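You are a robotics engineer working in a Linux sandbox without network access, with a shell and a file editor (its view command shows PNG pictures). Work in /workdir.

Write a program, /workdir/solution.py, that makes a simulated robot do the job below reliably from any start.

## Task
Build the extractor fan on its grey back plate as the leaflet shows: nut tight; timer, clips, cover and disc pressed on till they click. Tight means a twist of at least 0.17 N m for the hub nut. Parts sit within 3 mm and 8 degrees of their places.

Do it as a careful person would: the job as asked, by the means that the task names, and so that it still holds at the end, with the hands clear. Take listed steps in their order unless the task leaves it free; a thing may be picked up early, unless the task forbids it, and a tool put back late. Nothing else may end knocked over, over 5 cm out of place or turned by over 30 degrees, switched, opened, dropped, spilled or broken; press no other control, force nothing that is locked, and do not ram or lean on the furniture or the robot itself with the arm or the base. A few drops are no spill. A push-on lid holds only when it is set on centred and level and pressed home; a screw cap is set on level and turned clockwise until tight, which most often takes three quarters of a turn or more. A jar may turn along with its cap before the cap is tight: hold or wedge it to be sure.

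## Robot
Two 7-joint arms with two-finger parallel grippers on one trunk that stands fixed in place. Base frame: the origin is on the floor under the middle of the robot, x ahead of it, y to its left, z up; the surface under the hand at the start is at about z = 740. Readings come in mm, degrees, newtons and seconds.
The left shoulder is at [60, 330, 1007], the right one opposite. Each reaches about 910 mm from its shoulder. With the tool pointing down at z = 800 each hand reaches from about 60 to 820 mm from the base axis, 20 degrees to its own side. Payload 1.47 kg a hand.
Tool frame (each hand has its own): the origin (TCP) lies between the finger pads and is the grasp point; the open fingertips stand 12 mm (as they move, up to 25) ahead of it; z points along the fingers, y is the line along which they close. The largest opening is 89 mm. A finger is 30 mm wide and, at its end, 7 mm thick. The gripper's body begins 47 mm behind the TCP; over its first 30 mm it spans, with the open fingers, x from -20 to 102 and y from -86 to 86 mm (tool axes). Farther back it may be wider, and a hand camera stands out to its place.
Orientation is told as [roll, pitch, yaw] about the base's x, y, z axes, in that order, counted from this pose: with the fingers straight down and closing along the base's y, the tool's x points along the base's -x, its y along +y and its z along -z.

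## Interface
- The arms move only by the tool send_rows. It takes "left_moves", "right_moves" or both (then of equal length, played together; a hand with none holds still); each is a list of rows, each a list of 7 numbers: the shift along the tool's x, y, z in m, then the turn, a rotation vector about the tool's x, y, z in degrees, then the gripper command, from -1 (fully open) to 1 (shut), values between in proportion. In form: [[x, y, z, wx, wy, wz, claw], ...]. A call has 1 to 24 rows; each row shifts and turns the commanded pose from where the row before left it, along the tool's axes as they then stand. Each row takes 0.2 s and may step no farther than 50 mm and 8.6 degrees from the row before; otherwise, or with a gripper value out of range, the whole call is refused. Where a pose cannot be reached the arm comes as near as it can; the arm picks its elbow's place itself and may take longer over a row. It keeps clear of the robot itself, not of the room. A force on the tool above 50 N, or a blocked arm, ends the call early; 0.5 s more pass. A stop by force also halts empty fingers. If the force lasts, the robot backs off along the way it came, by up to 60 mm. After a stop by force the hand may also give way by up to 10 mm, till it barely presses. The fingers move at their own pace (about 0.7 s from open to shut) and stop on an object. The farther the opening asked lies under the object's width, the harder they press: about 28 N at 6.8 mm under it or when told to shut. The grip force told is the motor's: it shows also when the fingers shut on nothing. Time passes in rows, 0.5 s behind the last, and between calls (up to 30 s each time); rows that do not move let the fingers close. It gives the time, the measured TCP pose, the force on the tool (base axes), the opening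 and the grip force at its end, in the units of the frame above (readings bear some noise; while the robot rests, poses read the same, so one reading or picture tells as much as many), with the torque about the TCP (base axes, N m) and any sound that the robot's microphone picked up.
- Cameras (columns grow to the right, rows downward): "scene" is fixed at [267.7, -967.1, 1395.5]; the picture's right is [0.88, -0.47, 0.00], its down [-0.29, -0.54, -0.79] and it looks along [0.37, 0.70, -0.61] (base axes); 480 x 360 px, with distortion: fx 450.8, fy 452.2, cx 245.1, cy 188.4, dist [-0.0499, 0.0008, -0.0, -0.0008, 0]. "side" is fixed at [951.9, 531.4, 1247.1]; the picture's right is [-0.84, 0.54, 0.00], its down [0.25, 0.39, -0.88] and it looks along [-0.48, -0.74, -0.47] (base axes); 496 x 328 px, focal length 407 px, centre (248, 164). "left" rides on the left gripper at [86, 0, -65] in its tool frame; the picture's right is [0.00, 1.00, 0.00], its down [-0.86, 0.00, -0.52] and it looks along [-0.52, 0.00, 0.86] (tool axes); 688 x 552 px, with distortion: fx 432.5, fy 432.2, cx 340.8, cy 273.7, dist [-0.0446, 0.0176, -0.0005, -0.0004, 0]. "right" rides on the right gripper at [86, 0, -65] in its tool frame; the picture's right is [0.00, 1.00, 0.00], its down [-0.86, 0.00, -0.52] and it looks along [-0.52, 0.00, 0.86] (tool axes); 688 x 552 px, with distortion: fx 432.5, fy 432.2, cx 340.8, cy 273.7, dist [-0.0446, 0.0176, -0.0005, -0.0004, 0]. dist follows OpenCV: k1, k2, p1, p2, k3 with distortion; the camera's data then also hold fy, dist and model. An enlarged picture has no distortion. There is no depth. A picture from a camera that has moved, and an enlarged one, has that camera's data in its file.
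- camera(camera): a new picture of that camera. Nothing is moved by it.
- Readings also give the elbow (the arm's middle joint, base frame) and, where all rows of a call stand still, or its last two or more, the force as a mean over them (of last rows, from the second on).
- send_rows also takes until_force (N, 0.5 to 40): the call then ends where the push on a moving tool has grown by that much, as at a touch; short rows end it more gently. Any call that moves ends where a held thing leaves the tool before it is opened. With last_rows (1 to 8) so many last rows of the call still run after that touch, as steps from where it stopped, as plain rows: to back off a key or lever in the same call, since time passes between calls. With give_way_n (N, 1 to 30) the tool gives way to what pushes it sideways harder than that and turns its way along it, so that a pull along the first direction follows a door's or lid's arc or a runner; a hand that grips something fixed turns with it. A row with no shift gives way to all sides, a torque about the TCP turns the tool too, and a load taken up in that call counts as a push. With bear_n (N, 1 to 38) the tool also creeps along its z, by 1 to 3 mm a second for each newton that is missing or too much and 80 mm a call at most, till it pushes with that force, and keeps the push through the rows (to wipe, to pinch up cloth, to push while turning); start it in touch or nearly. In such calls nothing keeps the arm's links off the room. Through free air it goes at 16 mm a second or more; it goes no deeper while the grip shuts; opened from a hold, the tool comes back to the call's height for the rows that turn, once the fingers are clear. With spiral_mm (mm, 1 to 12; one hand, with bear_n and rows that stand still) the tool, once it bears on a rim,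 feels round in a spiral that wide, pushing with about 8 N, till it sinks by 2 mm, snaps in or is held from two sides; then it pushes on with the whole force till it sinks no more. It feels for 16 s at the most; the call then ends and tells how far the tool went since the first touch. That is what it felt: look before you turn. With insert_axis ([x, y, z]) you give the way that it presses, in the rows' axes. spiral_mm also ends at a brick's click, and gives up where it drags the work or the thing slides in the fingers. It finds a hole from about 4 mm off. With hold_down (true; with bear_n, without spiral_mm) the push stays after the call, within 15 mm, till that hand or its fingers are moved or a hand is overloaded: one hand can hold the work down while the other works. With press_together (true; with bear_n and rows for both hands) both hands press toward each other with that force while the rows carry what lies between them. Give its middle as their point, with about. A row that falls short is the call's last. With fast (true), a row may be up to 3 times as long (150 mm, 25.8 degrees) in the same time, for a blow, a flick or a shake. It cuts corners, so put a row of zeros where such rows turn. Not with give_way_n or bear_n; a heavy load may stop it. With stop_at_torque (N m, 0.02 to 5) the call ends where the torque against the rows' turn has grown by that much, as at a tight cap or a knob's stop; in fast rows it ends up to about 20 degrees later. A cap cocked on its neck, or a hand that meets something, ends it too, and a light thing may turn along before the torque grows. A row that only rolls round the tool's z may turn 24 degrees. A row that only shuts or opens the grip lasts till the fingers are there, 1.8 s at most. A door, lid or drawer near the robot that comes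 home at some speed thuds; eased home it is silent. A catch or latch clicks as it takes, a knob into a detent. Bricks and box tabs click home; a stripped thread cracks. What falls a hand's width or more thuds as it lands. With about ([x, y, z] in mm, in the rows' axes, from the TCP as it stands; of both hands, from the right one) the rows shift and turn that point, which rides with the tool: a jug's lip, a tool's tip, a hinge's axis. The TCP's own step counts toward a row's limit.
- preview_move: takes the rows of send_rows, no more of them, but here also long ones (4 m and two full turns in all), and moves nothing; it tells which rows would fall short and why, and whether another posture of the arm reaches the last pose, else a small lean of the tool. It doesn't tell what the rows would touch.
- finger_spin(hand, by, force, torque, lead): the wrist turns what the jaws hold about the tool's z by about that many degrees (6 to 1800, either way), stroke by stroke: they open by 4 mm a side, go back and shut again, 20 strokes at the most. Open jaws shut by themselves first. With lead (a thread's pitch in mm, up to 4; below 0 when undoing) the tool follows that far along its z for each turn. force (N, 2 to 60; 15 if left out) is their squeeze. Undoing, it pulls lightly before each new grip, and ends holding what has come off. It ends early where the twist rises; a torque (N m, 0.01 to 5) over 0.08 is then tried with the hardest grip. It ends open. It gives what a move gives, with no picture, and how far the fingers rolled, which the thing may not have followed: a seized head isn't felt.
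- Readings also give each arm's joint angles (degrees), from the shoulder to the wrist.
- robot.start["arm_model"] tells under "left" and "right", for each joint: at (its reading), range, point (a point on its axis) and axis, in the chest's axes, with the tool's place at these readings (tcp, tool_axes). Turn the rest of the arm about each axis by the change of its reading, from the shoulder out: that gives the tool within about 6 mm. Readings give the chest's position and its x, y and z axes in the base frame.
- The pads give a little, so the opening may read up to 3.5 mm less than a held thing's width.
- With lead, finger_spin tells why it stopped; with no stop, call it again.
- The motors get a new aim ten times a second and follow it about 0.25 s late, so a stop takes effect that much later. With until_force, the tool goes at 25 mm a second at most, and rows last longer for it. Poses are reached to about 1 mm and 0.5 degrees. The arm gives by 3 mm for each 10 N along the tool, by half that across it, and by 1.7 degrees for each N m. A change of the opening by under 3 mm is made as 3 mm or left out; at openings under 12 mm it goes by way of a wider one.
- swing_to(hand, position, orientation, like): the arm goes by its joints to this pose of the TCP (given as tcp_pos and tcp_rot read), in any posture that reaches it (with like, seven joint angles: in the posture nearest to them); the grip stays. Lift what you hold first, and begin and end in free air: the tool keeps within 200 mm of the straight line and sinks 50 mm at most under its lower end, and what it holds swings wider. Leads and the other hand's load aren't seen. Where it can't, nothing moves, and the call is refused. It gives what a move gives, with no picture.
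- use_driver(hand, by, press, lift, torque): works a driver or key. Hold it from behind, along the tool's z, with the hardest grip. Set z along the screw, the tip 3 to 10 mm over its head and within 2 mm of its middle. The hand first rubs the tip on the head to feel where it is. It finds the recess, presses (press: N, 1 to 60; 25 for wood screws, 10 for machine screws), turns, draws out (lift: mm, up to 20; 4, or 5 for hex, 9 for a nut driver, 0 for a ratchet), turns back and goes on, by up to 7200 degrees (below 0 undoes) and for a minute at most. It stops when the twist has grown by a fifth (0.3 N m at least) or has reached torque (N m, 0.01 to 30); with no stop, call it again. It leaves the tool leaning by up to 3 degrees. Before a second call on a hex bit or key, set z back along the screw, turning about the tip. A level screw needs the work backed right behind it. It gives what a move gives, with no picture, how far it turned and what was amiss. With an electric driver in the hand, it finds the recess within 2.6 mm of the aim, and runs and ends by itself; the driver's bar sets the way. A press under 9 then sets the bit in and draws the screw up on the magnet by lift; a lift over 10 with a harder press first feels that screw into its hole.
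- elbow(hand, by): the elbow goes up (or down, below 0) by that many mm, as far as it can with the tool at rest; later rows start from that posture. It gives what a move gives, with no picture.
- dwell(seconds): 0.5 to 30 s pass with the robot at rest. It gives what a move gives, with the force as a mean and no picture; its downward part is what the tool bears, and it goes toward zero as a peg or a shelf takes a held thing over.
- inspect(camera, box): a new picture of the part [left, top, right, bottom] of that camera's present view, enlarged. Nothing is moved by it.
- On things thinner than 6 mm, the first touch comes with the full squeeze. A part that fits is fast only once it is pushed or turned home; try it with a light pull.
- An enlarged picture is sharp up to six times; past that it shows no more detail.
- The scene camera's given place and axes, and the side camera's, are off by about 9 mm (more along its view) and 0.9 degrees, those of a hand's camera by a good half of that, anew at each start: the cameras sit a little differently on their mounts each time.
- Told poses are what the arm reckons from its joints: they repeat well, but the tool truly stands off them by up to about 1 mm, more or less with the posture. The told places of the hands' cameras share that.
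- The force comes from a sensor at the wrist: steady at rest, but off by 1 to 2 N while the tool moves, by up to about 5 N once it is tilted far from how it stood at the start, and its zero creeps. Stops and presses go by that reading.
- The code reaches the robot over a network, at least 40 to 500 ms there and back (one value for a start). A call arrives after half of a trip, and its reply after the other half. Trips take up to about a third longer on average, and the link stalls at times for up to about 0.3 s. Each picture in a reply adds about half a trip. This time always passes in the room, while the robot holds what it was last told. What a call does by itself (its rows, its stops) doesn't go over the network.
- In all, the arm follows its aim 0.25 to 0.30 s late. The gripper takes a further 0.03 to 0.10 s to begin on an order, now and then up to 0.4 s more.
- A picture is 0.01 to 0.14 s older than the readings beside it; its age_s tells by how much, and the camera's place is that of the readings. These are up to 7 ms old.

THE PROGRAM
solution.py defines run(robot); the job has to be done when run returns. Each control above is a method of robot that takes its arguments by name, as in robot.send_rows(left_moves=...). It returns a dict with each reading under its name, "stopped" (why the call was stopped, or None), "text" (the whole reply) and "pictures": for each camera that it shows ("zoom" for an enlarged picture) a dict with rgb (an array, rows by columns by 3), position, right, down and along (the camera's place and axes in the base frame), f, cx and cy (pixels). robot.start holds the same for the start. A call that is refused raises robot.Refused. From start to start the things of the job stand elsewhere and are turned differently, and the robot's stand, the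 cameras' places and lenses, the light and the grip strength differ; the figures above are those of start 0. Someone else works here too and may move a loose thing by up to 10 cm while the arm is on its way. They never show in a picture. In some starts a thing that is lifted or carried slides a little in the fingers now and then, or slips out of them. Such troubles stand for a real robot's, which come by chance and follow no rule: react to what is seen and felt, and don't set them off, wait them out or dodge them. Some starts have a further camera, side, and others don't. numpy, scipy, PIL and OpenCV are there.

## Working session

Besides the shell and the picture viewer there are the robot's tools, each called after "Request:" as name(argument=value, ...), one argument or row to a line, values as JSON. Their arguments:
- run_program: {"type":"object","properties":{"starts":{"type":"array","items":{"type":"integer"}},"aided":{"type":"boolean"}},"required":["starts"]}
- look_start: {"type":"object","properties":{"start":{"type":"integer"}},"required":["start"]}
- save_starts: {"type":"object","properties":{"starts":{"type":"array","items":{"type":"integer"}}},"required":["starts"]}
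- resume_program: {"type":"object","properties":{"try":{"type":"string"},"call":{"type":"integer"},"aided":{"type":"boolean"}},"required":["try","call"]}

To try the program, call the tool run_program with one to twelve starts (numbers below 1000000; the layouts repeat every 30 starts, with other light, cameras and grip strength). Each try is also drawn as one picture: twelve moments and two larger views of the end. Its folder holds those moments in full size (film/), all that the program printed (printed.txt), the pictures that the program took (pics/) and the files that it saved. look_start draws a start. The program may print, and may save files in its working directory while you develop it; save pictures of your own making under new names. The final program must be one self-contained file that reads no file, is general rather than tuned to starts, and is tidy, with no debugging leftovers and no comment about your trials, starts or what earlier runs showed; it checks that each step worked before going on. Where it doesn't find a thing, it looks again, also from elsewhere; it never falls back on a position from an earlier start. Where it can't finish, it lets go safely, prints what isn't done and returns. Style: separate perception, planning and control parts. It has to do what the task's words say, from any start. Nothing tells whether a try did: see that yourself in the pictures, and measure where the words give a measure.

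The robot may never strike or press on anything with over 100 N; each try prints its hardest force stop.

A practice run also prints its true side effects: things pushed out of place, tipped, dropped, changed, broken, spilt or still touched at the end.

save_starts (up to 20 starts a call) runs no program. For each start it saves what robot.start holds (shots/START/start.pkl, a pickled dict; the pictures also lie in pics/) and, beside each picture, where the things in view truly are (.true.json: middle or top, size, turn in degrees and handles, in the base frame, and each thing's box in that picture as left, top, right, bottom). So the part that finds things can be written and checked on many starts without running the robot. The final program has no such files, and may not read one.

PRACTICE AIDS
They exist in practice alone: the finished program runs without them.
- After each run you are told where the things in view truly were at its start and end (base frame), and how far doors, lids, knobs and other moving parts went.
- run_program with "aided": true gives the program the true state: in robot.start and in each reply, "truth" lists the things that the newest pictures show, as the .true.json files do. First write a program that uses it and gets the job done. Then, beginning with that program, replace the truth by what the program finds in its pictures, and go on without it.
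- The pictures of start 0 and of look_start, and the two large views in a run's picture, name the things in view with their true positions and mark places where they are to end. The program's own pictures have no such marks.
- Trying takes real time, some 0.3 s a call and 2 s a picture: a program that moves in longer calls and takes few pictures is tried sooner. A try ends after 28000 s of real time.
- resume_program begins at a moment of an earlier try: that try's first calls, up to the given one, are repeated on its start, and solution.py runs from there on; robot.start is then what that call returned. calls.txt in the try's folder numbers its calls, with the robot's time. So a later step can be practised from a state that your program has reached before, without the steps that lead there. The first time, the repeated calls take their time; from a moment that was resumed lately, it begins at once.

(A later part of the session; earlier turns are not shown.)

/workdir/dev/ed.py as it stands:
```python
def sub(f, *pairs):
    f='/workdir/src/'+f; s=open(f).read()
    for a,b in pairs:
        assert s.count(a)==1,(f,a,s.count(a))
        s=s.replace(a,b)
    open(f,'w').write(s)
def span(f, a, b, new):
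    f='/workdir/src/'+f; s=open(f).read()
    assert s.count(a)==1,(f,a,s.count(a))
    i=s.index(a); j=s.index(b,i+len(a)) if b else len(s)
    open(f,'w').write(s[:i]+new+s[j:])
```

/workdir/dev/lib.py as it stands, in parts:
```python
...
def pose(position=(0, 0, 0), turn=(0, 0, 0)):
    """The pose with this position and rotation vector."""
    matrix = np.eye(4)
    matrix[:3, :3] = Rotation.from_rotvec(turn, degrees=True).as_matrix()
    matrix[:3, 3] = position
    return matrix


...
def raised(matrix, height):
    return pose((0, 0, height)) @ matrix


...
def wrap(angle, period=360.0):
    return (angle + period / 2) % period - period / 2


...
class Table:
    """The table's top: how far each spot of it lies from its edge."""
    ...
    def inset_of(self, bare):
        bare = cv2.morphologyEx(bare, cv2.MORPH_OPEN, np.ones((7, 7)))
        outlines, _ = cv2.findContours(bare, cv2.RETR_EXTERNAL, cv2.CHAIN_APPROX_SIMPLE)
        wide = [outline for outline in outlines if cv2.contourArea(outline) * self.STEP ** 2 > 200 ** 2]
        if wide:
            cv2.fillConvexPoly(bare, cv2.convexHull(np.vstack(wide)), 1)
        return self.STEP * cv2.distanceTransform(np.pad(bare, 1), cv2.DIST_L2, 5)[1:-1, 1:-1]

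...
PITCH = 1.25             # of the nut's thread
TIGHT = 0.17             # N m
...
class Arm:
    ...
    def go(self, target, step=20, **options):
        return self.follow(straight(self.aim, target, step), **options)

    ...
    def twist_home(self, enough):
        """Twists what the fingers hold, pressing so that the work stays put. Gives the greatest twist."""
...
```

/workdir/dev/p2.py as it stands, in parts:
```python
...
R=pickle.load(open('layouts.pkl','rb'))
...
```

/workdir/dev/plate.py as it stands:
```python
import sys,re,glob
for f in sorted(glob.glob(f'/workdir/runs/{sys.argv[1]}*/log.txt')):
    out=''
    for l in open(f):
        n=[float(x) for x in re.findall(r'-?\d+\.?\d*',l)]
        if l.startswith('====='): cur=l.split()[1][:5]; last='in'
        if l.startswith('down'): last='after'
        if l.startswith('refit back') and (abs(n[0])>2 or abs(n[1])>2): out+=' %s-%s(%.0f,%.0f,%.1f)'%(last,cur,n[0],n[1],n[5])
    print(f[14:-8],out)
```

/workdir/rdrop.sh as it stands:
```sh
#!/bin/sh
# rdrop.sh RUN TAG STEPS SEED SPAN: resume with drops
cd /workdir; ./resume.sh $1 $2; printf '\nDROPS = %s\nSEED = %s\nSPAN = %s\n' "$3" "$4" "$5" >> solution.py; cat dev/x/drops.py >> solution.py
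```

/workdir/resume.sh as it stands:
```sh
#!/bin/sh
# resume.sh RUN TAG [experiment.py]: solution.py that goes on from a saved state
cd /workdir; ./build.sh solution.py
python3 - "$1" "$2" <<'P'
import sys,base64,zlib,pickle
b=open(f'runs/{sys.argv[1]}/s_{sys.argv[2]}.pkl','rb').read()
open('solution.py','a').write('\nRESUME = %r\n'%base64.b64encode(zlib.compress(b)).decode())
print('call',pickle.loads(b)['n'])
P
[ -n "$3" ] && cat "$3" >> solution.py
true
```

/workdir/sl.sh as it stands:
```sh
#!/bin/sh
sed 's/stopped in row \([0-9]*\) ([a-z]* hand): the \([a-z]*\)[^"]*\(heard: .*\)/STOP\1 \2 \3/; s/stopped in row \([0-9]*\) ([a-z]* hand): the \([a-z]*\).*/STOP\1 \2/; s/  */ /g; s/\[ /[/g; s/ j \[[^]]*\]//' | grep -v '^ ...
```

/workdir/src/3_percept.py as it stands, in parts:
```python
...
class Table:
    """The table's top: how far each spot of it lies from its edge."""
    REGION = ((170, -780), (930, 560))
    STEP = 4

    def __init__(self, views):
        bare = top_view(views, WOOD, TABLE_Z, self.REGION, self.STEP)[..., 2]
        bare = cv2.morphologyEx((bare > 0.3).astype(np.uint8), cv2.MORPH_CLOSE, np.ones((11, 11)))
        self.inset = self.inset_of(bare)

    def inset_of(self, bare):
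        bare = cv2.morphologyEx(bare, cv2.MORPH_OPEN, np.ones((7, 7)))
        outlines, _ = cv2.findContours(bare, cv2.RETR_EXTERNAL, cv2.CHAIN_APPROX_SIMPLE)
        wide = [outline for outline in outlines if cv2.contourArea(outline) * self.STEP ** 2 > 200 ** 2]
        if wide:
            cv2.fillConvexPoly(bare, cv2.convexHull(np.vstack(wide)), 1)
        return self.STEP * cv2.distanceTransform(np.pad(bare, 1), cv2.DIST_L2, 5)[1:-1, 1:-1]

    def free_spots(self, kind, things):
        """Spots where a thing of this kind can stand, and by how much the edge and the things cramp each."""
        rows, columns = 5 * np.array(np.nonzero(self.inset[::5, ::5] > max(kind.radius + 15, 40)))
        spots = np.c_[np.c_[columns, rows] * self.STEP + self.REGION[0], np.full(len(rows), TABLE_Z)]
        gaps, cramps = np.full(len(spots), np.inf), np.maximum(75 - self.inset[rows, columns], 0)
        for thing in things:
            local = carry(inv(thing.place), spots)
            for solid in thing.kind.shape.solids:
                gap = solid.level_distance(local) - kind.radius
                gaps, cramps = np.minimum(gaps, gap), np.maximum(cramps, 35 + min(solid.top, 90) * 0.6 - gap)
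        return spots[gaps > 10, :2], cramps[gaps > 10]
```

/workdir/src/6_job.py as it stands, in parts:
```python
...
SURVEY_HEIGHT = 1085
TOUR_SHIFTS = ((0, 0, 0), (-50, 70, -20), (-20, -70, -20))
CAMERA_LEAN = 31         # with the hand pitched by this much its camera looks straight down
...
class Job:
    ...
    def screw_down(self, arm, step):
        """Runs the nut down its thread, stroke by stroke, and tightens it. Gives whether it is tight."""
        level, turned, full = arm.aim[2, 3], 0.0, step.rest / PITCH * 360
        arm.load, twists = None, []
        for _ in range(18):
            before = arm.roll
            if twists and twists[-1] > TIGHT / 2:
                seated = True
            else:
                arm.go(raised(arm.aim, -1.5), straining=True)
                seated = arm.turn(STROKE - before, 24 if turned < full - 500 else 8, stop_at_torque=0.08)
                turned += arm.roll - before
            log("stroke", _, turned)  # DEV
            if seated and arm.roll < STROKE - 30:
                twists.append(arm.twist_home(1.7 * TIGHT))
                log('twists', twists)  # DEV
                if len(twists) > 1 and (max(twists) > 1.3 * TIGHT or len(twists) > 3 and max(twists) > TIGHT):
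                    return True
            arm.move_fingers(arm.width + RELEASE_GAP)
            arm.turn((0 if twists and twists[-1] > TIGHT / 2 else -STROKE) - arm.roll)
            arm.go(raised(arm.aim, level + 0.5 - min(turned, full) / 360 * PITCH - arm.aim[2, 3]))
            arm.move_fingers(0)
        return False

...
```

Request:
run_program(
  starts=[177,120,132,138,148,121],
)

```text
start 177: the program ran to its end; ended at 894 s after 548 calls; force stops 0; side effects: none; picture: runs/048_start177/film.png
truly, at the start (base frame, mm): fan back plate middle [634.0, -164.0, 755.0], turned -91.0 degrees; motor mount middle [737.0, 68.0, 745.0], turned 7.0 degrees; motor mount middle [752.0, -95.0, 745.0], turned 73.0 degrees; motor mount middle [480.0, -285.0, 745.0], turned 57.0 degrees; fan motor middle [472.0, -69.0, 773.0], turned -59.0 degrees; impeller middle [627.0, 329.0, 753.0], turned 7.0 degrees; draught shutter middle [461.0, 270.0, 750.0], turned 144.0 degrees; capacitor middle [683.0, 131.0, 760.0], turned -153.0 degrees; push clip middle [815.0, 24.0, 747.0], turned 18.0 degrees; push clip middle [711.0, -11.0, 747.0], turned 109.0 degrees; push clip middle [515.0, 179.0, 747.0], turned -164.0 degrees; hub nut middle [513.0, 56.0, 746.0], turned -142.0 degrees; timer module middle [626.0, 30.0, 752.0], turned -32.0 degrees; grille cover middle [685.0, -459.0, 791.0], turned -164.0 degrees; trim disc middle [779.0, -292.0, 749.0], turned 27.0 degrees
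truly, at the end (base frame, mm): fan back plate middle [638.0, -161.0, 755.0], turned -94.0 degrees; motor mount middle [635.0, -201.0, 749.0], turned 83.0 degrees; motor mount middle [675.0, -144.0, 749.0], turned 7.0 degrees; fan motor middle [648.0, -157.0, 788.0], turned 25.0 degrees; impeller middle [639.0, -162.0, 796.0], turned -29.0 degrees; draught shutter middle [643.0, -99.0, 754.0], turned 86.0 degrees; capacitor middle [683.0, -233.0, 764.0], turned -177.0 degrees; push clip middle [674.0, -144.0, 766.0], turned 13.0 degrees; push clip middle [636.0, -201.0, 766.0], turned 146.0 degrees; hub nut middle [638.0, -161.0, 816.0], turned 179.0 degrees; timer module middle [588.0, -228.0, 756.0], turned -95.0 degrees; grille cover middle [638.0, -161.0, 795.0], turned -94.0 degrees; trim disc middle [638.0, -161.0, 840.0], turned 68.0 degrees

start 120: the program ran to its end; ended at 785 s after 470 calls; force stops 0; side effects: none; picture: runs/048_start120/film.png
truly, at the start (base frame, mm): fan back plate middle [491.0, -231.0, 755.0], turned 94.0 degrees; motor mount middle [716.0, -299.0, 745.0], turned -142.0 degrees; motor mount middle [664.0, -190.0, 745.0], turned 135.0 degrees; motor mount middle [665.0, 21.0, 745.0], turned 61.0 degrees; fan motor middle [773.0, -96.0, 773.0], turned -123.0 degrees; impeller middle [542.0, 68.0, 753.0], turned -51.0 degrees; draught shutter middle [426.0, 47.0, 750.0], turned 63.0 degrees; capacitor middle [476.0, -78.0, 760.0], turned -160.0 degrees; push clip middle [670.0, -111.0, 747.0], turned 72.0 degrees; push clip middle [478.0, -29.0, 747.0], turned -42.0 degrees; push clip middle [623.0, -313.0, 747.0], turned -12.0 degrees; hub nut middle [615.0, 174.0, 746.0], turned 121.0 degrees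; timer module middle [546.0, 210.0, 752.0], turned -12.0 degrees; grille cover middle [591.0, -564.0, 791.0], turned -86.0 degrees; trim disc middle [428.0, -515.0, 749.0], turned -66.0 degrees
truly, at the end (base frame, mm): fan back plate middle [494.0, -231.0, 755.0], turned 93.0 degrees; motor mount middle [460.0, -253.0, 749.0], turned -170.0 degrees; motor mount middle [492.0, -191.0, 749.0], turned 168.0 degrees; fan motor middle [502.0, -236.0, 788.0], turned -28.0 degrees; impeller middle [493.0, -232.0, 796.0], turned -94.0 degrees; draught shutter middle [496.0, -292.0, 754.0], turned 94.0 degrees; capacitor middle [440.0, -166.0, 764.0], turned 155.0 degrees; push clip middle [529.0, -249.0, 766.0], turned 30.0 degrees; push clip middle [460.0, -253.0, 766.0], turned -53.0 degrees; push clip middle [491.0, -191.0, 766.0], turned 80.0 degrees; hub nut middle [494.0, -231.0, 816.0], turned 60.0 degrees; timer module middle [535.0, -159.0, 756.0], turned -86.0 degrees; grille cover middle [494.0, -231.0, 795.0], turned -87.0 degrees; trim disc middle [494.0, -231.0, 840.0], turned -18.0 degrees

start 132: the program ran to its end; ended at 959 s after 522 calls; force stops 0; side effects: none; picture: runs/048_start132/film.png
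truly, at the start (base frame, mm): fan back plate middle [526.0, -236.0, 755.0], turned 41.0 degrees; motor mount middle [488.0, 252.0, 745.0], turned 5.0 degrees; motor mount middle [512.0, -69.0, 745.0], turned 23.0 degrees; motor mount middle [390.0, 117.0, 745.0], turned -118.0 degrees; fan motor middle [622.0, 45.0, 773.0], turned 65.0 degrees; impeller middle [492.0, 143.0, 753.0], turned -171.0 degrees; draught shutter middle [384.0, -44.0, 750.0], turned 161.0 degrees; capacitor middle [360.0, 315.0, 760.0], turned 156.0 degrees; push clip middle [310.0, -40.0, 747.0], turned -93.0 degrees; push clip middle [621.0, 139.0, 747.0], turned -2.0 degrees; push clip middle [349.0, 80.0, 747.0], turned -127.0 degrees; hub nut middle [344.0, 26.0, 746.0], turned -150.0 degrees; timer module middle [296.0, 161.0, 752.0], turned 66.0 degrees; grille cover middle [518.0, -553.0, 791.0], turned -37.0 degrees; trim disc middle [295.0, -403.0, 749.0], turned 103.0 degrees; leaflet middle [813.0, -227.0, 873.0], turned -92.0 degrees
truly, at the end (base frame, mm): fan back plate middle [528.0, -235.0, 755.0], turned 39.0 degrees; motor mount middle [559.0, -210.0, 749.0], turned -74.0 degrees; motor mount middle [490.0, -220.0, 749.0], turned -108.0 degrees; fan motor middle [536.0, -229.0, 788.0], turned 38.0 degrees; impeller middle [527.0, -234.0, 796.0], turned 151.0 degrees; draught shutter middle [481.0, -274.0, 754.0], turned -141.0 degrees; capacitor middle [549.0, -153.0, 764.0], turned 101.0 degrees; push clip middle [559.0, -209.0, 766.0], turned -100.0 degrees; push clip middle [535.0, -274.0, 766.0], turned -157.0 degrees; push clip middle [491.0, -221.0, 766.0], turned 161.0 degrees; hub nut middle [528.0, -235.0, 816.0], turned 169.0 degrees; timer module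 middle [611.0, -225.0, 756.0], turned 39.0 degrees; grille cover middle [528.0, -235.0, 795.0], turned 39.0 degrees; trim disc middle [528.0, -235.0, 840.0], turned 127.0 degrees

start 138: the program ran to its end; ended at 965 s after 522 calls; force stops 0; side effects: none; picture: runs/048_start138/film.png
truly, at the start (base frame, mm): fan back plate middle [577.0, -185.0, 755.0], turned 153.0 degrees; motor mount middle [423.0, -159.0, 745.0], turned -87.0 degrees; motor mount middle [728.0, 164.0, 745.0], turned -6.0 degrees; motor mount middle [531.0, 36.0, 745.0], turned 72.0 degrees; fan motor middle [618.0, 9.0, 773.0], turned -132.0 degrees; impeller middle [506.0, 204.0, 753.0], turned -107.0 degrees; draught shutter middle [397.0, 87.0, 750.0], turned -46.0 degrees; capacitor middle [388.0, 266.0, 760.0], turned -36.0 degrees; push clip middle [403.0, 146.0, 747.0], turned -55.0 degrees; push clip middle [677.0, 212.0, 747.0], turned -48.0 degrees; push clip middle [348.0, 316.0, 747.0], turned -104.0 degrees; hub nut middle [463.0, 31.0, 746.0], turned 92.0 degrees; timer module middle [363.0, -40.0, 752.0], turned 95.0 degrees; grille cover middle [593.0, -514.0, 791.0], turned 155.0 degrees; trim disc middle [360.0, -136.0, 749.0], turned 108.0 degrees
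truly, at the end (base frame, mm): fan back plate middle [582.0, -184.0, 755.0], turned 133.0 degrees; fan motor middle [592.0, -182.0, 788.0], turned 12.0 degrees; impeller middle [581.0, -185.0, 796.0], turned -155.0 degrees; draught shutter middle [626.0, -230.0, 754.0], turned 133.0 degrees; capacitor middle [499.0, -169.0, 764.0], turned -129.0 degrees; push clip middle [555.0, -155.0, 766.0], turned -161.0 degrees; push clip middle [571.0, -223.0, 766.0], turned -49.0 degrees; push clip middle [621.0, -175.0, 766.0], turned -166.0 degrees; hub nut middle [582.0, -184.0, 816.0], turned 29.0 degrees; timer module middle [567.0, -103.0, 757.0], turned 134.0 degrees; grille cover middle [582.0, -184.0, 795.0], turned 133.0 degrees; trim disc middle [582.0, -184.0, 840.0], turned 91.0 degrees

start 148: the program ran to its end; ended at 727 s after 434 calls; force stops 0; side effects: none; picture: runs/048_start148/film.png
truly, at the start (base frame, mm): fan back plate middle [468.0, -346.0, 755.0], turned -68.0 degrees; motor mount middle [327.0, -350.0, 745.0], turned -65.0 degrees; motor mount middle [308.0, -70.0, 745.0], turned 72.0 degrees; motor mount middle [286.0, -388.0, 745.0], turned 128.0 degrees; fan motor middle [672.0, -17.0, 773.0], turned -6.0 degrees; impeller middle [539.0, -53.0, 753.0], turned -2.0 degrees; draught shutter middle [448.0, -158.0, 750.0], turned 47.0 degrees; capacitor middle [387.0, 78.0, 760.0], turned 58.0 degrees; push clip middle [670.0, -306.0, 747.0], turned -83.0 degrees; push clip middle [316.0, -216.0, 747.0], turned -137.0 degrees; push clip middle [460.0, 16.0, 747.0], turned -70.0 degrees; hub nut middle [293.0, -140.0, 746.0], turned -44.0 degrees; timer module middle [252.0, -15.0, 752.0], turned -56.0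 degrees; grille cover middle [543.0, -626.0, 791.0], turned 45.0 degrees; trim disc middle [297.0, -622.0, 749.0], turned -9.0 degrees; leaflet middle [817.0, -304.0, 873.0], turned -90.0 degrees
truly, at the end (base frame, mm): fan back plate middle [471.0, -345.0, 755.0], turned -68.0 degrees; motor mount middle [486.0, -383.0, 749.0], turned -42.0 degrees; motor mount middle [496.0, -314.0, 749.0], turned 119.0 degrees; fan motor middle [474.0, -354.0, 788.0], turned -69.0 degrees; impeller middle [471.0, -346.0, 796.0], turned -43.0 degrees; draught shutter middle [448.0, -287.0, 754.0], turned -69.0 degrees; capacitor middle [542.0, -389.0, 764.0], turned -9.0 degrees; push clip middle [496.0, -313.0, 766.0], turned -92.0 degrees; push clip middle [486.0, -382.0, 766.0], turned 125.0 degrees; push clip middle [431.0, -339.0, 766.0], turned -124.0 degrees; hub nut middle [471.0, -345.0, 816.0], turned -101.0 degrees; timer module middle [455.0, -426.0, 756.0], turned -69.0 degrees; grille cover middle [471.0, -345.0, 795.0], turned 112.0 degrees; trim disc middle [471.0, -345.0, 840.0], turned 27.0 degrees

start 121: the program ran to its end; ended at 725 s after 452 calls; force stops 0; side effects: none; picture: runs/048_start121/film.png
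truly, at the start (base frame, mm): fan back plate middle [358.0, -197.0, 755.0], turned 6.0 degrees; motor mount middle [477.0, -59.0, 745.0], turned -155.0 degrees; motor mount middle [239.0, 64.0, 745.0], turned -125.0 degrees; motor mount middle [375.0, -37.0, 745.0], turned -38.0 degrees; fan motor middle [578.0, -166.0, 773.0], turned 80.0 degrees; impeller middle [542.0, 118.0, 753.0], turned -2.0 degrees; draught shutter middle [379.0, 158.0, 750.0], turned 38.0 degrees; capacitor middle [414.0, 82.0, 760.0], turned 177.0 degrees; push clip middle [328.0, -32.0, 747.0], turned -21.0 degrees; push clip middle [455.0, 185.0, 747.0], turned -117.0 degrees; push clip middle [426.0, 5.0, 747.0], turned -177.0 degrees; hub nut middle [271.0, 147.0, 746.0], turned -67.0 degrees; timer module middle [289.0, 232.0, 752.0], turned -19.0 degrees; grille cover middle [568.0, -525.0, 791.0], turned 173.0 degrees; trim disc middle [629.0, -296.0, 749.0], turned 0.0 degrees; leaflet middle [793.0, -39.0, 873.0], turned -96.0 degrees
truly, at the end (base frame, mm): fan back plate middle [362.0, -194.0, 755.0], turned 7.0 degrees; motor mount middle [338.0, -162.0, 749.0], turned -165.0 degrees; motor mount middle [345.0, -231.0, 749.0], turned 134.0 degrees; motor mount middle [402.0, -190.0, 749.0], turned -106.0 degrees; fan motor middle [356.0, -186.0, 788.0], turned 125.0 degrees; impeller middle [362.0, -195.0, 796.0], turned -27.0 degrees; draught shutter middle [301.0, -201.0, 754.0], turned 6.0 degrees; capacitor middle [423.0, -137.0, 764.0], turned 153.0 degrees; push clip middle [401.0, -190.0, 766.0], turned -59.0 degrees; push clip middle [346.0, -231.0, 766.0], turned -95.0 degrees; push clip middle [338.0, -162.0, 766.0], turned 85.0 degrees; hub nut middle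 [362.0, -194.0, 816.0], turned -109.0 degrees; timer module middle [436.0, -231.0, 756.0], turned 6.0 degrees; grille cover middle [362.0, -194.0, 795.0], turned -173.0 degrees; trim disc middle [362.0, -194.0, 840.0], turned 51.0 degrees
```

```bash
cd /workdir; ./sm.sh 048 | fold -w 230; python3 dev/plate.py 048
```

```text
## /workdir/runs/048_start120 
 cal0.99 cal0.99 weak-motor0.4 | capac: d0.1 | timer: fetch-left-t0 refit-time0.09 MOVED !!the timer has been moved!! | timer: d5.1 snap@18 p0.1 | shutt: d-0.4 | mount: d-0.1 | mount: d0.6 | mount: d-0.6 | motor: fetch-right-t22 d
0.2 | clip: d1.4 snap@11 p-0.9 | clip: d1.8 snap@27 p-0.9 | clip: d1.0 snap@22 p-0.9 | impel: d25.4 d-0.0 | nut: fetch-left-t0 d7.2 T0.31 turned2154.75 T0.23 | cover: d1.9 snap@26 p-0.2 | disc: d0.4 snap@26 p-2.1
## /workdir/runs/048_start121 
 cal0.99 cal0.95 | capac: d0.9 | timer: fetch-left-t0 d7.2 d4.5 snap@16 p-0.1 | shutt: d-0.7 refit-back0.45 | mount: d0.5 | mount: d0.2 | mount: d-1.0 | motor: d-0.0 | clip: d0.6 snap@27 p-1.4 | clip: refit-back0.46 d1.0 snap@29 p
-0.7 | clip: d0.6 snap@21 p-1.2 | impel: d-0.3 | nut: d6.9 T0.23 turned2153.09 T0.23 | cover: d2.0 snap@26 p0.2 | disc: d0.4 snap@25 p-1.6
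## /workdir/runs/048_start132 
 cal0.99 cal0.99 weak-clip0.4 | capac: fetch-left-t0 held[0.03, 0.04, 2.26, 0.07, -0.88, -0.0, 0.8] d0.7 | timer: d6.1 snap@16 p0.1 | shutt: held[-0.16, 0.15, -0.67, 0.21, -0.0, 4.7, 0.68] d-0.5 | mount: d0.7 | mount: d0.6 | mount
: fetch-left-t0 d0.2 | motor: LEFT !!the motor has slipped from the fingers!! | motor: d0.3 | clip: d1.4 snap@20 p-1.5 | clip: !!the fingers missed the clip!! | clip: refit-clip0.04 MOVED !!the clip has been moved!! | clip: d0.6 s
nap@16 p-1.5 | clip: fetch-left-t0 d0.6 snap@27 p-1.2 | impel: d-0.5 | nut: d7.3 T0.31 turned2156.81 T0.32 | cover: d1.8 snap@20 p-0.3 | disc: d0.5 snap@26 p-1.9
## /workdir/runs/048_start138 
 cal0.99 cal1.0 | capac: fetch-left-t0 d-0.4 | timer: d7.0 d7.2 d4.9 snap@14 p0.9 | shutt: d-0.4 | mount: d0.3 | mount: d0.1 | mount: fetch-left-t0 d23.8 d0.1 | motor: LEFT !!the motor has slipped from the fingers!! | motor: d-0.0
 | clip: refit-back0.46 d0.8 snap@16 p-1.2 refit-back0.46 | clip: fetch-left-t0 refit-back0.46 d0.4 snap@30 p-1.6 | clip: fetch-left-t0 d1.0 snap@18 p-1.2 | impel: d-1.0 | nut: refit-back0.45 d6.9 T0.30 turned2156.63 T0.25 refit-b
ack0.26 MOVED | cover: d1.9 snap@23 p-0.1 | disc: d0.7 snap@27 p-1.7
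## /workdir/runs/048_start148 
 cal0.99 cal0.99 | capac: d-0.1 | timer: d6.6 snap@21 p-0.7 | shutt: d-0.4 | mount: d-0.2 | mount: d-0.3 | mount: d0.9 | motor: d-0.3 | clip: d0.7 snap@26 p-1.9 | clip: d1.4 snap@25 p-1.1 | clip: d1.0 snap@14 p-1.3 | impel: d0.3 |
 nut: d6.9 T0.26 turned2156.97 T0.25 | cover: d1.7 snap@29 p-0.5 | disc: d0.8 snap@28 p-1.9
## /workdir/runs/048_start177 
 cal0.98 cal0.97 weak-motor0.42 weak-disc0.37 | capac: fetch-left-t0 d-0.4 | timer: held[-1.39, -0.0, 0.73, -0.01, 0.27, -0.25, 0.76] d4.3 snap@13 p-0.4 | shutt: fetch-left-t0 d0.1 | mount: fetch-right-t12 d16.3 d-1.2 | mount: ref
it-back0.46 d0.7 | mount: fetch-left-t12 refit-back0.43 d0.4 refit-back0.46 | motor: d0.4 | clip: fetch-right-t12 d0.8 snap@18 p-1.4 | clip: fetch-left-t32 d0.8 snap@20 p-1.6 | clip: d0.5 snap@28 p-1.6 | impel: fetch-left-t0 d-0.6
 | nut: d7.2 T0.31 turned2154.05 T0.31 | cover: d2.1 snap@30 p-0.3 | disc: fetch-right-t12 d0.5 snap@21 p-1.6
048_start120 
048_start121  in-capac(-2,-1,-0.1)
048_start132  in-capac(-2,0,-0.0)
048_start138 
048_start148 
048_start177 
```

```bash
cd /workdir; for s in 138 121; do echo == $s; sed -n '/===== nut/,/===== cover/p' runs/048_start$s/log.txt | ./sl.sh 170 | awk '/^over seat/{print} {a[NR]=$0} END{for(i=NR-42;i<=NR;i++)print a[i]}'; done
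```

```text
== 138
over seat [-0.2 -0.09 14.21 0.28 0.06 -0.06]
 . 811.0 r [583. -183.4 840.9] [0. 0. 75.4] F [-1.2 -0.5 3. ] T 0.02 g 24.8 28.0
stroke 7 1804.07
 . 812.4 r [582.5 -182.8 840.4] [0.1 0.1 75.6] F [-0.8 -0.3 -0.6] T 0.01 g 31.6 0.0
 . 815.3 r [582.1 -182.6 839.9] [-0.2 -0.1 -44.2] F [-1.2 -0.1 -0.8] T 0.0 g 31.6 0.0
 . 816.4 r [582.6 -183. 840.7] [-0.2 -0.1 -44.4] F [-1. -0.1 -0.5] T 0.0 g 31.6 0.0
 . 817.8 r [582.5 -183. 840.6] [-0.2 -0.1 -44.4] F [-1.1 -0.3 -0.4] T 0.01 g 24.8 27.5
 . 818.8 r [582.5 -183. 840.6] [-0.2 -0.1 -44.4] F [-1.7 -0.5 1.7] T 0.0 g 24.8 28.1
 . 824.7 r [582.8 -183.4 840.1] [-0.1 -0.2 123.6] F [-1. -0.5 0. ] T -0.02 g 24.8 28.2
 . 826.7 r [582.5 -183.5 839.9] [-0.1 0.1 75.7] F [-1.9 -0.3 -0.1] T 0.01 g 24.8 27.8
stroke 8 2044.01
 . 828.3 r [582.6 -183.6 839.8] [0.4 0. 75.7] F [-0.6 -0.3 -0.4] T 0.0 g 31.9 0.0
 . 831.3 r [582.1 -182.6 839.5] [-0.1 -0.2 -44. ] F [-0.9 0.1 -0.3] T 0.01 g 31.9 0.1
 . 832.3 r [582.2 -183.1 840.5] [-0.2 -0.2 -44.3] F [-0.7 0.3 -0.3] T 0.0 g 31.9 0.1
 . 833.8 r [582.6 -183.1 840.7] [-0.3 0. -44.3] F [-0.9 -0.1 -0.5] T 0.0 g 23.9 28.5
 . 834.8 r [582.7 -183.1 840.7] [-0.3 0. -44.3] F [-2.8 -0.7 3.4] T 0.0 g 23.9 27.9
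 . 839.1 r [582.7 -183.2 840.3] [-0.2 -0.3 -156.9] F [-1.4 0.5 0.4] T -0.1 g 23.9 27.7 STOP16 torque
stroke 9 2156.63
 . 840.1 r [582.6 -183.3 840.3] [-0.2 -0.1 -156.8] F [-0.9 0.7 3.8] T -0.08 g 23.9 28.1
 . 841.1 r [582.8 -183.1 840.3] [-0.1 0.3 -161.1] F [-1.7 -0.1 4.7] T 0.15 g 23.6 27.9
 . 842.1 r [582.9 -183.2 840.2] [-0.1 0.2 -166.3] F [-1.1 -0.6 3.3] T 0.28 g 23.9 28.1
 . 843.1 r [582.8 -182.7 840.1] [-0.1 0. -171.2] F [-1.2 0.4 4.1] T 0.26 g 23.9 27.5
 . 844.1 r [582.7 -183. 840. ] [-0.2 0.2 -176.2] F [-0.7 -0.2 3.6] T 0.24 g 23.9 28.1
 . 845.0 r [582.7 -183.1 840. ] [-0.3 0. 179. ] F [-0.9 -0.7 3.7] T 0.3 g 23.9 27.7
twists [0.3]
 . 846.5 r [582. -183.7 836.9] [-0.1 -0.2 178.3] F [-1. -0.2 -0.5] T 0.01 g 31.9 0.0
 . 847.4 r [582.1 -183.9 837. ] [0. -0.2 -164.1] F [-0.9 0.1 -0.9] T 0.0 g 31.9 0.1
 . 848.4 r [581.7 -183.3 839.8] [-0.1 -0.2 -164.1] F [-0.8 -0.3 -0.7] T 0.0 g 31.9 0.1
 . 849.8 r [581.7 -183.2 839.7] [0. -0.2 -164.1] F [-1.1 -0.1 -0.6] T 0.01 g 24.8 28.1
stroke 10 2156.63
 . 850.8 r [581.6 -183.3 839.7] [-0.1 0. -164.1] F [-0.8 0.1 3.4] T 0.0 g 24.8 28.2
 . 852.0 r [581.5 -183.2 839.5] [-0.1 -0.2 -168.9] F [-0.3 -0.4 3.4] T 0.1 g 24.8 28.0
 . 852.9 r [581.3 -183.2 839.3] [-0.2 0.1 -174.2] F [-0.8 0.3 3.1] T 0.02 g 23.9 28.1
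 . 853.9 r [581.6 -183.1 839.1] [0. -0.1 -178.9] F [-0.2 -0.1 3.4] T 0.2 g 23.6 27.2
 . 854.9 r [580.8 -183. 839.1] [-0.2 -0.3 176.1] F [-0.9 -0.7 2.8] T 0.22 g 23.9 27.8
 . 855.9 r [581.2 -184.1 839.2] [-0.2 -0.1 171.1] F [-0.8 -0.3 2.8] T 0.25 g 23.9 27.9
twists [0.3, 0.25]
 . 857.3 r [580.1 -184.3 836.5] [-0.1 -0.3 170.7] F [-0.7 -0.2 -0.4] T 0.01 g 31.9 0.1
 . 858.9 r [580.6 -184.3 891.8] [-0.1 -0.2 170.7] F [-1.2 0.1 -0.8] T 0.0 g 31.9 0.0
 . 860.1 r [580.4 -184.3 891.3] [-0.1 -0.3 170.7] F [-1.4 0. -0.7] T 0.0 g 31.9 0.0
refit back plate [-0.61 1.43 -0.5 0. 0. -2.59] 0.26
moved back plate [582.92 -184.03 740.65 0. 0. 133.43] 0.57
seated [0.12 0.14 -0.12 0. 0. 0. ] 0.84
===== cover
== 121
over seat [0.45 0.34 14.16 0.05 -0.15 -0.09]
 . 589.4 r [361.5 -194.5 840.5] [-0.2 0.1 138.5] F [-0.3 -0.7 4.1] T 0.03 g 24.4 27.5
 . 591.5 r [361.4 -194.6 840.3] [-0.2 -0.3 84.5] F [0.6 -0.1 1.2] T 0.03 g 24.4 27.7
stroke 7 1797.39
 . 592.8 r [361.4 -194.5 840.3] [-0.2 -0.3 84.5] F [0.2 -0.5 1.2] T 0.0 g 32.5 0.0
 . 595.6 r [361.2 -194.1 840.1] [0.2 0.3 -35.5] F [0.1 0.1 1. ] T 0.01 g 32.5 0.0
 . 596.5 r [361. -194. 840.1] [0.3 0.3 -35.7] F [0.4 -0.1 0.9] T 0.01 g 32.5 0.0
 . 597.7 r [361.1 -194. 840.9] [0.3 0.3 -35.7] F [0.1 -0.5 0.9] T 0.0 g 24.1 28.1
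 . 598.6 r [361.2 -194. 840.9] [0.3 0.3 -35.7] F [-2.2 -1.5 5.6] T 0.0 g 24.1 28.3
 . 605.5 r [361.5 -194.5 840.4] [-0.2 0.1 138.5] F [1.2 -2.6 4.6] T 0.03 g 24.1 27.7
 . 607.5 r [360.8 -194.9 840.2] [-0.3 -0.2 84.1] F [0.6 -0.2 4.5] T 0.01 g 24.1 27.9
stroke 8 2037.44
 . 608.8 r [361.6 -194.5 839.1] [-0.3 -0.2 84.1] F [0.4 -0.6 1. ] T 0.0 g 31.9 0.1
 . 611.7 r [361.2 -194.2 839.2] [0.2 0.3 -35.5] F [0.1 -0.2 1.1] T 0.0 g 31.9 0.2
 . 612.6 r [361.1 -194.3 840.4] [0.2 0.3 -35.8] F [0.2 -0.4 0.8] T 0.01 g 31.9 0.0
 . 613.9 r [361.2 -194.2 840.5] [0.2 0.3 -35.8] F [0.5 -0.4 1.3] T 0.0 g 24.9 28.0
 . 614.7 r [361.3 -194.2 840.5] [0.2 0.3 -35.8] F [-1.5 -1.5 5.9] T 0.0 g 24.9 27.4
 . 619.9 r [361.2 -194.3 840. ] [-0.2 0.2 -151.4] F [-0.1 -0.9 1.6] T -0.11 g 24.9 27.6 STOP17 torque
stroke 9 2153.09
 . 620.7 r [361.1 -194.3 840. ] [-0.2 0.3 -151.3] F [-0.8 -1.4 7.6] T -0.07 g 24.9 27.8
 . 621.6 r [361.1 -193.5 840. ] [0. 0.6 -155.2] F [-0.9 -0.5 8.9] T 0.23 g 24.9 28.1
 . 622.5 r [361.3 -193.5 839.7] [-0.1 0.5 -160.4] F [-0.8 0.2 6.6] T 0.21 g 24.9 28.0
 . 623.4 r [361.3 -193.7 839.4] [-0.1 0.5 -165.6] F [1.1 1.2 5. ] T 0.13 g 24.9 28.4
 . 624.3 r [361.5 -193.7 839.1] [-0.2 0.4 -170.8] F [-0.1 0.8 6.3] T 0.1 g 24.9 28.0
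 . 625.1 r [361. -193.7 838.7] [-0.3 0.5 -175.9] F [-0.2 1.5 4.7] T -0.02 g 24.1 28.1
twists [0.23]
 . 626.9 r [361. -193.6 838.8] [-0.2 0.4 -176. ] F [0. -0.2 1.1] T 0.01 g 32.5 0.1
 . 627.7 r [360.3 -194.9 836.6] [-0.2 0.5 -155.6] F [-0.2 0. 1.1] T 0.01 g 32.5 0.0
 . 628.6 r [360.3 -195. 840. ] [-0.2 0.5 -155.8] F [0.2 -0.2 1. ] T 0.01 g 32.5 0.0
 . 630.1 r [360.3 -194.9 839.9] [-0.2 0.5 -155.8] F [-0.2 0.5 1.2] T 0.01 g 24.9 27.2
stroke 10 2153.09
 . 631.0 r [360.1 -194.6 839.8] [0. 0.6 -155.8] F [-1. -0.2 7. ] T 0.01 g 24.9 27.6
 . 631.8 r [360.3 -194.2 839.4] [0. 0.3 -160.3] F [0.1 -1.5 6.5] T 0.23 g 24.9 27.6
 . 632.7 r [360.2 -194.1 839.1] [0.1 0.2 -165.3] F [-0.6 -0.9 7. ] T 0.16 g 24.9 27.6
 . 633.6 r [360.1 -194.2 838.7] [-0.4 0.6 -170.4] F [-0.4 -1.4 7. ] T 0.12 g 24.9 28.2
 . 634.5 r [359.6 -194.3 838.7] [-0.4 0.1 -175.5] F [-1.5 1.3 5.5] T 0.03 g 24.4 28.1
 . 635.3 r [359.6 -194.5 838.4] [-0.2 0.5 179.7] F [0.1 -0.2 4.7] T 0.16 g 23.5 28.3
twists [0.23, 0.23]
 . 636.6 r [358.9 -194.7 836.6] [-0.1 0. 179.2] F [0.3 -0.3 1.1] T 0.02 g 31.9 0.1
 . 638.1 r [358.9 -195. 891.9] [-0.1 0. 179.2] F [0. -0.2 1.1] T 0.0 g 31.9 0.0
 . 639.2 r [358.9 -195. 891.5] [-0.1 0. 179.2] F [0.4 -0.3 1. ] T 0.0 g 31.9 0.0
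refit back plate [0.42 0.18 0.24 0. 0. 0.35] 0.54
seated [-0.03 0.02 0.1 0. 0. -0. ] 0.8
===== cover
```

```bash
cd /workdir; python3 - <<'E'
import sys; sys.path.insert(0,'dev')
from ed import *
sub('6_job.py',("        arm.load, twists = None, []\n","        arm.load, twists, idle = None, [], arm.twist\n"),
("arm.twist_home(1.7 * TIGHT))","arm.twist_home(idle + 1.4 * TIGHT) - idle)"),
("""            arm.go(raised(arm.aim, level + 0.5 - min(turned, full) / 360 * PITCH - arm.aim[2, 3]))
""","""            arm.go(raised(arm.aim, level + 0.5 - min(turned, full) / 360 * PITCH - arm.aim[2, 3]))
            idle = arm.twist
"""))
E
./build.sh; cd dev; python3 - <<'E'
from p2 import *
for i in range(30):
    ins=Table.__new__(Table).inset_of((R[i][0]>0).astype(np.uint8)); r,c=np.nonzero(ins>0)
    (cy,cx),(a,b),ang=cv2.minAreaRect(np.c_[r,c].astype(np.float32))
    T={n:p for n,p in R[i][1]}; P=np.array([p[:2,3] for n,p in R[i][1] if n not in('leaflet',)])
    print(i,'table mid',round(cx*4+170),round(cy*4-780),'size',round(min(a,b)*4),round(max(a,b)*4),'ang',round(wrap(ang,90),1),'plate',T['back plate'][:2,3].round(),'cover',T['cover'][:2,3].round(),'leaf',T['leaflet'][:2,3].round(),P.min(0).round(),P.max(0).round())
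E
```

```text
0 table mid 632 -166 size 532 1228 ang 0.0 plate [ 492. -231.] cover [ 592. -564.] leaf [ 862. -349.] [ 427. -564.] [778. 209.]
1 table mid 558 -110 size 680 1340 ang 0.0 plate [ 359. -196.] cover [ 569. -524.] leaf [698. -29.] [ 240. -524.] [629. 233.]
2 table mid 558 -110 size 680 1340 ang 0.0 plate [ 467. -213.] cover [ 609. -530.] leaf [687. -38.] [ 298. -530.] [645. 315.]
3 table mid 580 -166 size 628 1228 ang 0.0 plate [ 567. -258.] cover [ 553. -506.] leaf [ 700. -343.] [ 290. -506.] [663. 243.]
4 table mid 556 -142 size 676 1276 ang 0.0 plate [ 490. -271.] cover [ 602. -523.] leaf [690. -90.] [ 242. -523.] [654. 307.]
5 table mid 558 -166 size 688 1228 ang 0.0 plate [ 368. -248.] cover [ 585. -478.] leaf [ 682. -126.] [ 233. -478.] [647. 165.]
6 table mid 552 -166 size 676 1228 ang 0.0 plate [ 451. -246.] cover [ 523. -493.] leaf [ 700. -278.] [ 285. -493.] [632. 231.]
7 table mid 560 -166 size 684 1228 ang 0.0 plate [ 557. -283.] cover [ 444. -556.] leaf [ 720. -160.] [ 263. -556.] [557. 247.]
8 table mid 574 -110 size 712 1340 ang 0.0 plate [ 431. -176.] cover [ 508. -452.] leaf [ 707. -184.] [ 268. -452.] [604. 262.]
9 table mid 554 -110 size 680 1340 ang 0.0 plate [ 545. -156.] cover [ 390. -484.] leaf [ 706. -233.] [ 263. -484.] [619. 255.]
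10 table mid 582 -142 size 632 1276 ang 0.0 plate [ 368. -174.] cover [ 596. -281.] leaf [ 742. -147.] [ 310. -404.] [696. 230.]
11 table mid 582 -164 size 632 1232 ang 0.0 plate [ 496. -254.] cover [ 567. -518.] leaf [ 752. -233.] [ 315. -518.] [674. 177.]
12 table mid 554 -142 size 672 1276 ang 0.0 plate [ 527. -235.] cover [ 519. -552.] leaf [ 718. -224.] [ 295. -552.] [621. 314.]
13 table mid 556 -140 size 676 1280 ang 0.0 plate [ 352. -233.] cover [ 564. -411.] leaf [ 721. -244.] [ 280. -434.] [624. 321.]
14 table mid 554 -190 size 672 1180 ang 0.0 plate [ 432. -305.] cover [ 489. -600.] leaf [ 700. -292.] [ 284. -634.] [623. 137.]
15 table mid 556 -110 size 684 1340 ang 0.0 plate [ 444. -215.] cover [ 428. -504.] leaf [ 686. -237.] [ 224. -504.] [602. 283.]
16 table mid 560 -110 size 684 1340 ang 0.0 plate [ 444. -183.] cover [ 498. -449.] leaf [ 695. -155.] [ 236. -449.] [630. 346.]
17 table mid 562 -110 size 688 1340 ang 0.0 plate [ 404. -163.] cover [ 554. -429.] leaf [689. -83.] [ 253. -429.] [585. 304.]
18 table mid 622 -110 size 616 1340 ang 0.0 plate [ 577. -185.] cover [ 592. -514.] leaf [ 814. -107.] [ 350. -514.] [729. 316.]
19 table mid 560 -110 size 684 1340 ang 0.0 plate [ 381. -211.] cover [ 496. -509.] leaf [ 716. -144.] [ 257. -509.] [630. 294.]
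20 table mid 554 -110 size 672 1340 ang 0.0 plate [ 526. -164.] cover [ 397. -392.] leaf [ 684. -159.] [ 257. -392.] [678. 400.]
21 table mid 610 -142 size 592 1276 ang 0.0 plate [ 616. -233.] cover [ 602. -526.] leaf [ 768. -209.] [ 368. -526.] [676. 319.]
22 table mid 580 -110 size 628 1340 ang 0.0 plate [ 441. -160.] cover [ 627. -384.] leaf [ 754. -170.] [ 304. -384.] [749. 232.]
23 table mid 580 -166 size 628 1228 ang 0.0 plate [ 464. -268.] cover [ 644. -542.] leaf [ 764. -180.] [ 371. -592.] [644. 174.]
24 table mid 562 -166 size 688 1228 ang 0.0 plate [ 372. -274.] cover [ 550. -533.] leaf [ 704. -351.] [ 314. -534.] [619. 142.]
25 table mid 562 -166 size 688 1228 ang 0.0 plate [ 525. -316.] cover [ 532. -656.] leaf [ 708. -169.] [ 280. -656.] [637. 165.]
26 table mid 558 -140 size 680 1280 ang 0.0 plate [ 454. -171.] cover [ 553. -616.] leaf [ 691. -162.] [ 279. -616.] [640. 249.]
27 table mid 658 -140 size 488 1280 ang 0.0 plate [ 636. -163.] cover [ 686. -458.] leaf [ 874. -161.] [ 462. -458.] [817. 330.]
28 table mid 558 -190 size 680 1180 ang 0.0 plate [ 470. -345.] cover [ 544. -626.] leaf [ 723. -303.] [ 254. -626.] [672.  77.]
29 table mid 612 -190 size 588 1180 ang 0.0 plate [ 604. -312.] cover [ 607. -610.] leaf [ 789. -300.] [ 370. -610.] [722. 226.]
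```

```bash
cd /workdir/dev; cat > p4.py <<'E'
import p2
from p2 import *
for i in range(30):
    room,T=R[i]; near=np.nonzero((room>0).sum(0)>100)[0][0]; k=(int(sys.argv[1])-170)//4-near
    if k>0:
        room=np.pad(room,((0,0),(k,0)))[:,:room.shape[1]]; R[i]=(room,[(n,pose((4*k,0,0))@p) for n,p in T])
if __name__=='__main__':
    with Pool(2) as p:
        for bad,s in p.imap(sim,[(i,0) for i in range(30)]): print(s,flush=True)
E
time python3 p4.py 414 | cut -c1-200
```

```text
0/0 r [ 540. -231.] 9s time:l moun:r12 moto:r32 nut:l
1/0 r [ 555. -196.] 10s moto:r12 clip:l impe:l cove:r12 disc:r22
2/0 r [ 663. -213.] 11s time:l32 moun:l12 moun:l moto:l22 clip:r12 impe:l cove:r22
3/0 r [ 715. -258.] 29s capa:FAIL[615. 243.] time:FAIL[577.  18.] impe:l22
4/0 r [ 686. -271.] 11s moun:l moto:r12 clip:l32 impe:l cove:r22
5/0 r [ 564. -248.] 11s clip:r22 clip:r32 impe:l cove:r12
6/0 r [ 647. -246.] 11s capa:l12 time:l moun:r22 moto:r22 impe:r22
7/0 r [ 753. -283.] 103s time:l shut:FAIL[ 459. -175.] moun:FAIL[464. 247.] clip:FAIL[656. 175.] clip:FAIL[580. 232.] cove:FAIL[ 640. -556.] disc:FAIL[ 549. -364.]
8/0 r [ 627. -176.] 12s time:l moun:l moto:r32 clip:l impe:l12 nut:l
9/0 r [ 741. -156.] 164s capa:FAIL[459.  40.] shut:FAIL[664. 131.] moun:FAIL[524.  81.] moun:l moto:l22 clip:FAIL[704.  22.] impe:FAIL[551. 211.] nut:FAIL[659. 207.] cove:FAIL[ 586. -484.] disc:FAIL[ 
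10/0 r [ 516. -174.] 12s time:l shut:l moun:l42 clip:r22 impe:l22 nut:r12
11/0 r [ 644. -254.] 11s capa:r22 moun:r12 moto:r12 clip:l22 impe:l
12/0 r [ 723. -235.] 44s capa:l time:FAIL[492. 160.] moun:l moto:l32 clip:FAIL[507. -39.] clip:l22 impe:l
13/0 r [ 548. -233.] 10s time:l shut:l moun:r12 moto:l32 clip:r12 impe:l22 cove:r12
14/0 r [ 628. -305.] 10s capa:l moto:r22 clip:r32 impe:l12
15/0 r [ 640. -215.] 9s moun:r12 moto:r22 impe:l
16/0 r [ 640. -183.] 12s time:l moun:l moto:l22 clip:l nut:l disc:r22
17/0 r [ 600. -163.] 14s capa:l moun:r12 moun:l12 moun:l moto:r22 clip:r12 impe:l cove:r12
18/0 r [ 673. -185.] 12s capa:l moun:l22 moto:r12 clip:l12 clip:l impe:l
19/0 r [ 577. -211.] 12s capa:l time:l moun:r12 moto:l32 clip:r22 impe:l12 nut:l disc:r22
20/0 r [ 722. -164.] 91s capa:FAIL[538. 186.] time:FAIL[535. -57.] shut:l moun:FAIL[575. 115.] moun:l moun:l moto:l12 clip:FAIL[608.  12.] clip:l impe:l32
21/0 r [ 712. -233.] 11s moun:l moun:l clip:r12 clip:l impe:l12 nut:l
22/0 r [ 589. -160.] 11s shut:FAIL[897. 145.] moun:r12 moun:r12 moto:l12 clip:r12 impe:l cove:r12
23/0 r [ 612. -268.] 11s capa:l moun:l moto:r12 impe:l12 nut:l12 cove:r22
24/0 r [ 568. -274.] 10s capa:l moun:r12 moto:r12 clip:r12 impe:l12 cove:r12
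25/0 r [ 721. -316.] 13s time:FAIL[513.  19.] moun:r12 clip:r32 clip:l impe:l cove:r12
26/0 r [ 650. -171.] 11s capa:l moun:r12 moun:r22 moto:l22 clip:r32 impe:l cove:r22
27/0 r [ 636. -163.] 13s capa:l shut:l moun:r12 moun:l12 clip:r12 clip:l32 impe:l disc:r12
28/0 r [ 666. -345.] 8s moto:FAIL[860. -17.] clip:r32 impe:r12 cove:r12
29/0 r [ 700. -312.] 9s capa:l time:l moun:r12 moun:l impe:l32 cove:r12
real	5m57.567s
user	11m32.174s
sys	0m0.063s
```

```bash
cd /workdir; python3 - <<'E'
import sys; sys.path.insert(0,'dev')
from ed import *
sub('6_job.py',("TOUR_SHIFTS = ((0, 0, 0), (-50, 70, -20), (-20, -70, -20))","TOUR_SHIFTS = ((0, 0, 0), (60, 70, -20), (-30, -70, -20))"))
sub('3_percept.py',("(930, 560))","(990, 560))"))
E
cat dev/x/drops.py; ls runs/048_start148/s_* runs/048_start121/s_6*; grep -h -B3 -A1 "slipped" runs/04[5-8]*/log.txt | grep -A0 "left the tool\|TROUBLE" | ./sl.sh 150 | head -60
```

```text
import random
DROP_KINDS = DROPS
_line_up = Job.line_up
_seen = set()
def _dropping(self, arm, step, turn):
    rnd = random.Random(int(arm.robot.start['right_tcp_pos'][0] * 10) * 100 + len(self.done) + SEED)
    if len(self.done) not in _seen and len(self.done) in DROP_KINDS:
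        _seen.add(len(self.done))
        arm.robot.drop = (rnd.uniform(*SPAN), arm.width)
    return _line_up(self, arm, step, turn)
Job.line_up = _dropping
runs/048_start121/s_6_175.pkl
runs/048_start148/s_0_35.pkl
runs/048_start148/s_10_256.pkl
runs/048_start148/s_11_277.pkl
runs/048_start148/s_12_370.pkl
runs/048_start148/s_13_404.pkl
runs/048_start148/s_1_53.pkl
runs/048_start148/s_2_81.pkl
runs/048_start148/s_3_99.pkl
runs/048_start148/s_4_120.pkl
runs/048_start148/s_5_138.pkl
runs/048_start148/s_6_156.pkl
runs/048_start148/s_7_174.pkl
runs/048_start148/s_8_203.pkl
runs/048_start148/s_9_230.pkl
runs/048_start148/s_overcapacitor.pkl
runs/048_start148/s_overclip.pkl
runs/048_start148/s_overcover.pkl
runs/048_start148/s_overdisc.pkl
runs/048_start148/s_overimpeller.pkl
runs/048_start148/s_overmotor.pkl
runs/048_start148/s_overmount.pkl
runs/048_start148/s_overnut.pkl
runs/048_start148/s_overshutter.pkl
runs/048_start148/s_overtimer.pkl
 . 231.2 r [465.7 -150.7 789.3] [0. 0.4 172.2] F [0. -0.3 0.6] T 0.0 g 14.8 3.6 STOP2 held
--
TROUBLE the shutter has slipped from the fingers
--
 . 473.7 r [565.6 -171.8 780. ] [0.2 0. -87.9] F [-0.5 -0.1 1.6] T -0.01 g 12.3 0.1 STOP8 held
--
TROUBLE the mount has slipped from the fingers
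--
TROUBLE the mount has slipped from the fingers
--
TROUBLE the disc has slipped from the fingers
--
TROUBLE the clip has slipped from the fingers
--
 . 899.7 r [346.4 41.2 864.7] [0.1 -0.2 -124.9] F [-0.2 -0.3 0.3] T -0.01 g 0.0 20.9 STOP6 held
--
TROUBLE the nut has slipped from the fingers
--
 . 608.6 r [643.1 -539.4 951.6] [-0.1 0.3 124.8] F [0.4 -0.4 0. ] T -0.01 g 0.0 22.8 stops so far: 1, the hardest at 50 N STOP5 held
--
TROUBLE the cover has slipped from the fingers
--
 . 114.9 l [370. 179.5 804.1] [-0.1 0. 153. ] F [-0.6 -0.2 -0.2] T 0.01 g 0.0 22.5 STOP5 held
--
TROUBLE the capacitor has slipped from the fingers
--
 . 230.8 r [419.5 104.8 824. ] [-0.1 0.2 -136. ] F [-0.5 -0.1 0.6] T -0.02 g 0.0 22.4 STOP4 held
--
TROUBLE the capacitor has slipped from the fingers
--
 . 319.5 r [378. -144.1 804.7] [-0.3 0.1 -114.7] F [-0.5 0.1 0.6] T -0.04 g 0.0 22.8 STOP8 held
--
TROUBLE the timer has slipped from the fingers
--
TROUBLE the clip has slipped from the fingers
--
 . 130.7 r [407.5 -232.3 821.6] [0.2 0.2 -177.3] F [0. 0.1 -0.1] T 0.0 g 0.0 15.2 STOP14 held
--
TROUBLE the timer has slipped from the fingers
--
 . 370.6 r [595. -36.9 833.5] [-0.2 0.2 -120.5] F [-0.2 -0.1 0.1] T 0.03 g 0.0 21.6 STOP6 held
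--
TROUBLE the motor has slipped from the fingers
--
 . 358.4 r [612.4 -22.5 817.8] [0. 0.2 -145.1] F [0.1 0. 0. ] T 0.0 g 0.0 23.1 STOP5 held
--
TROUBLE the motor has slipped from the fingers
```

```bash
cd /workdir; ./rdrop.sh 048_start148 6_156 "[6,10,11,13]" 1 "(0.55,0.8)"
```

```text
call 156
```

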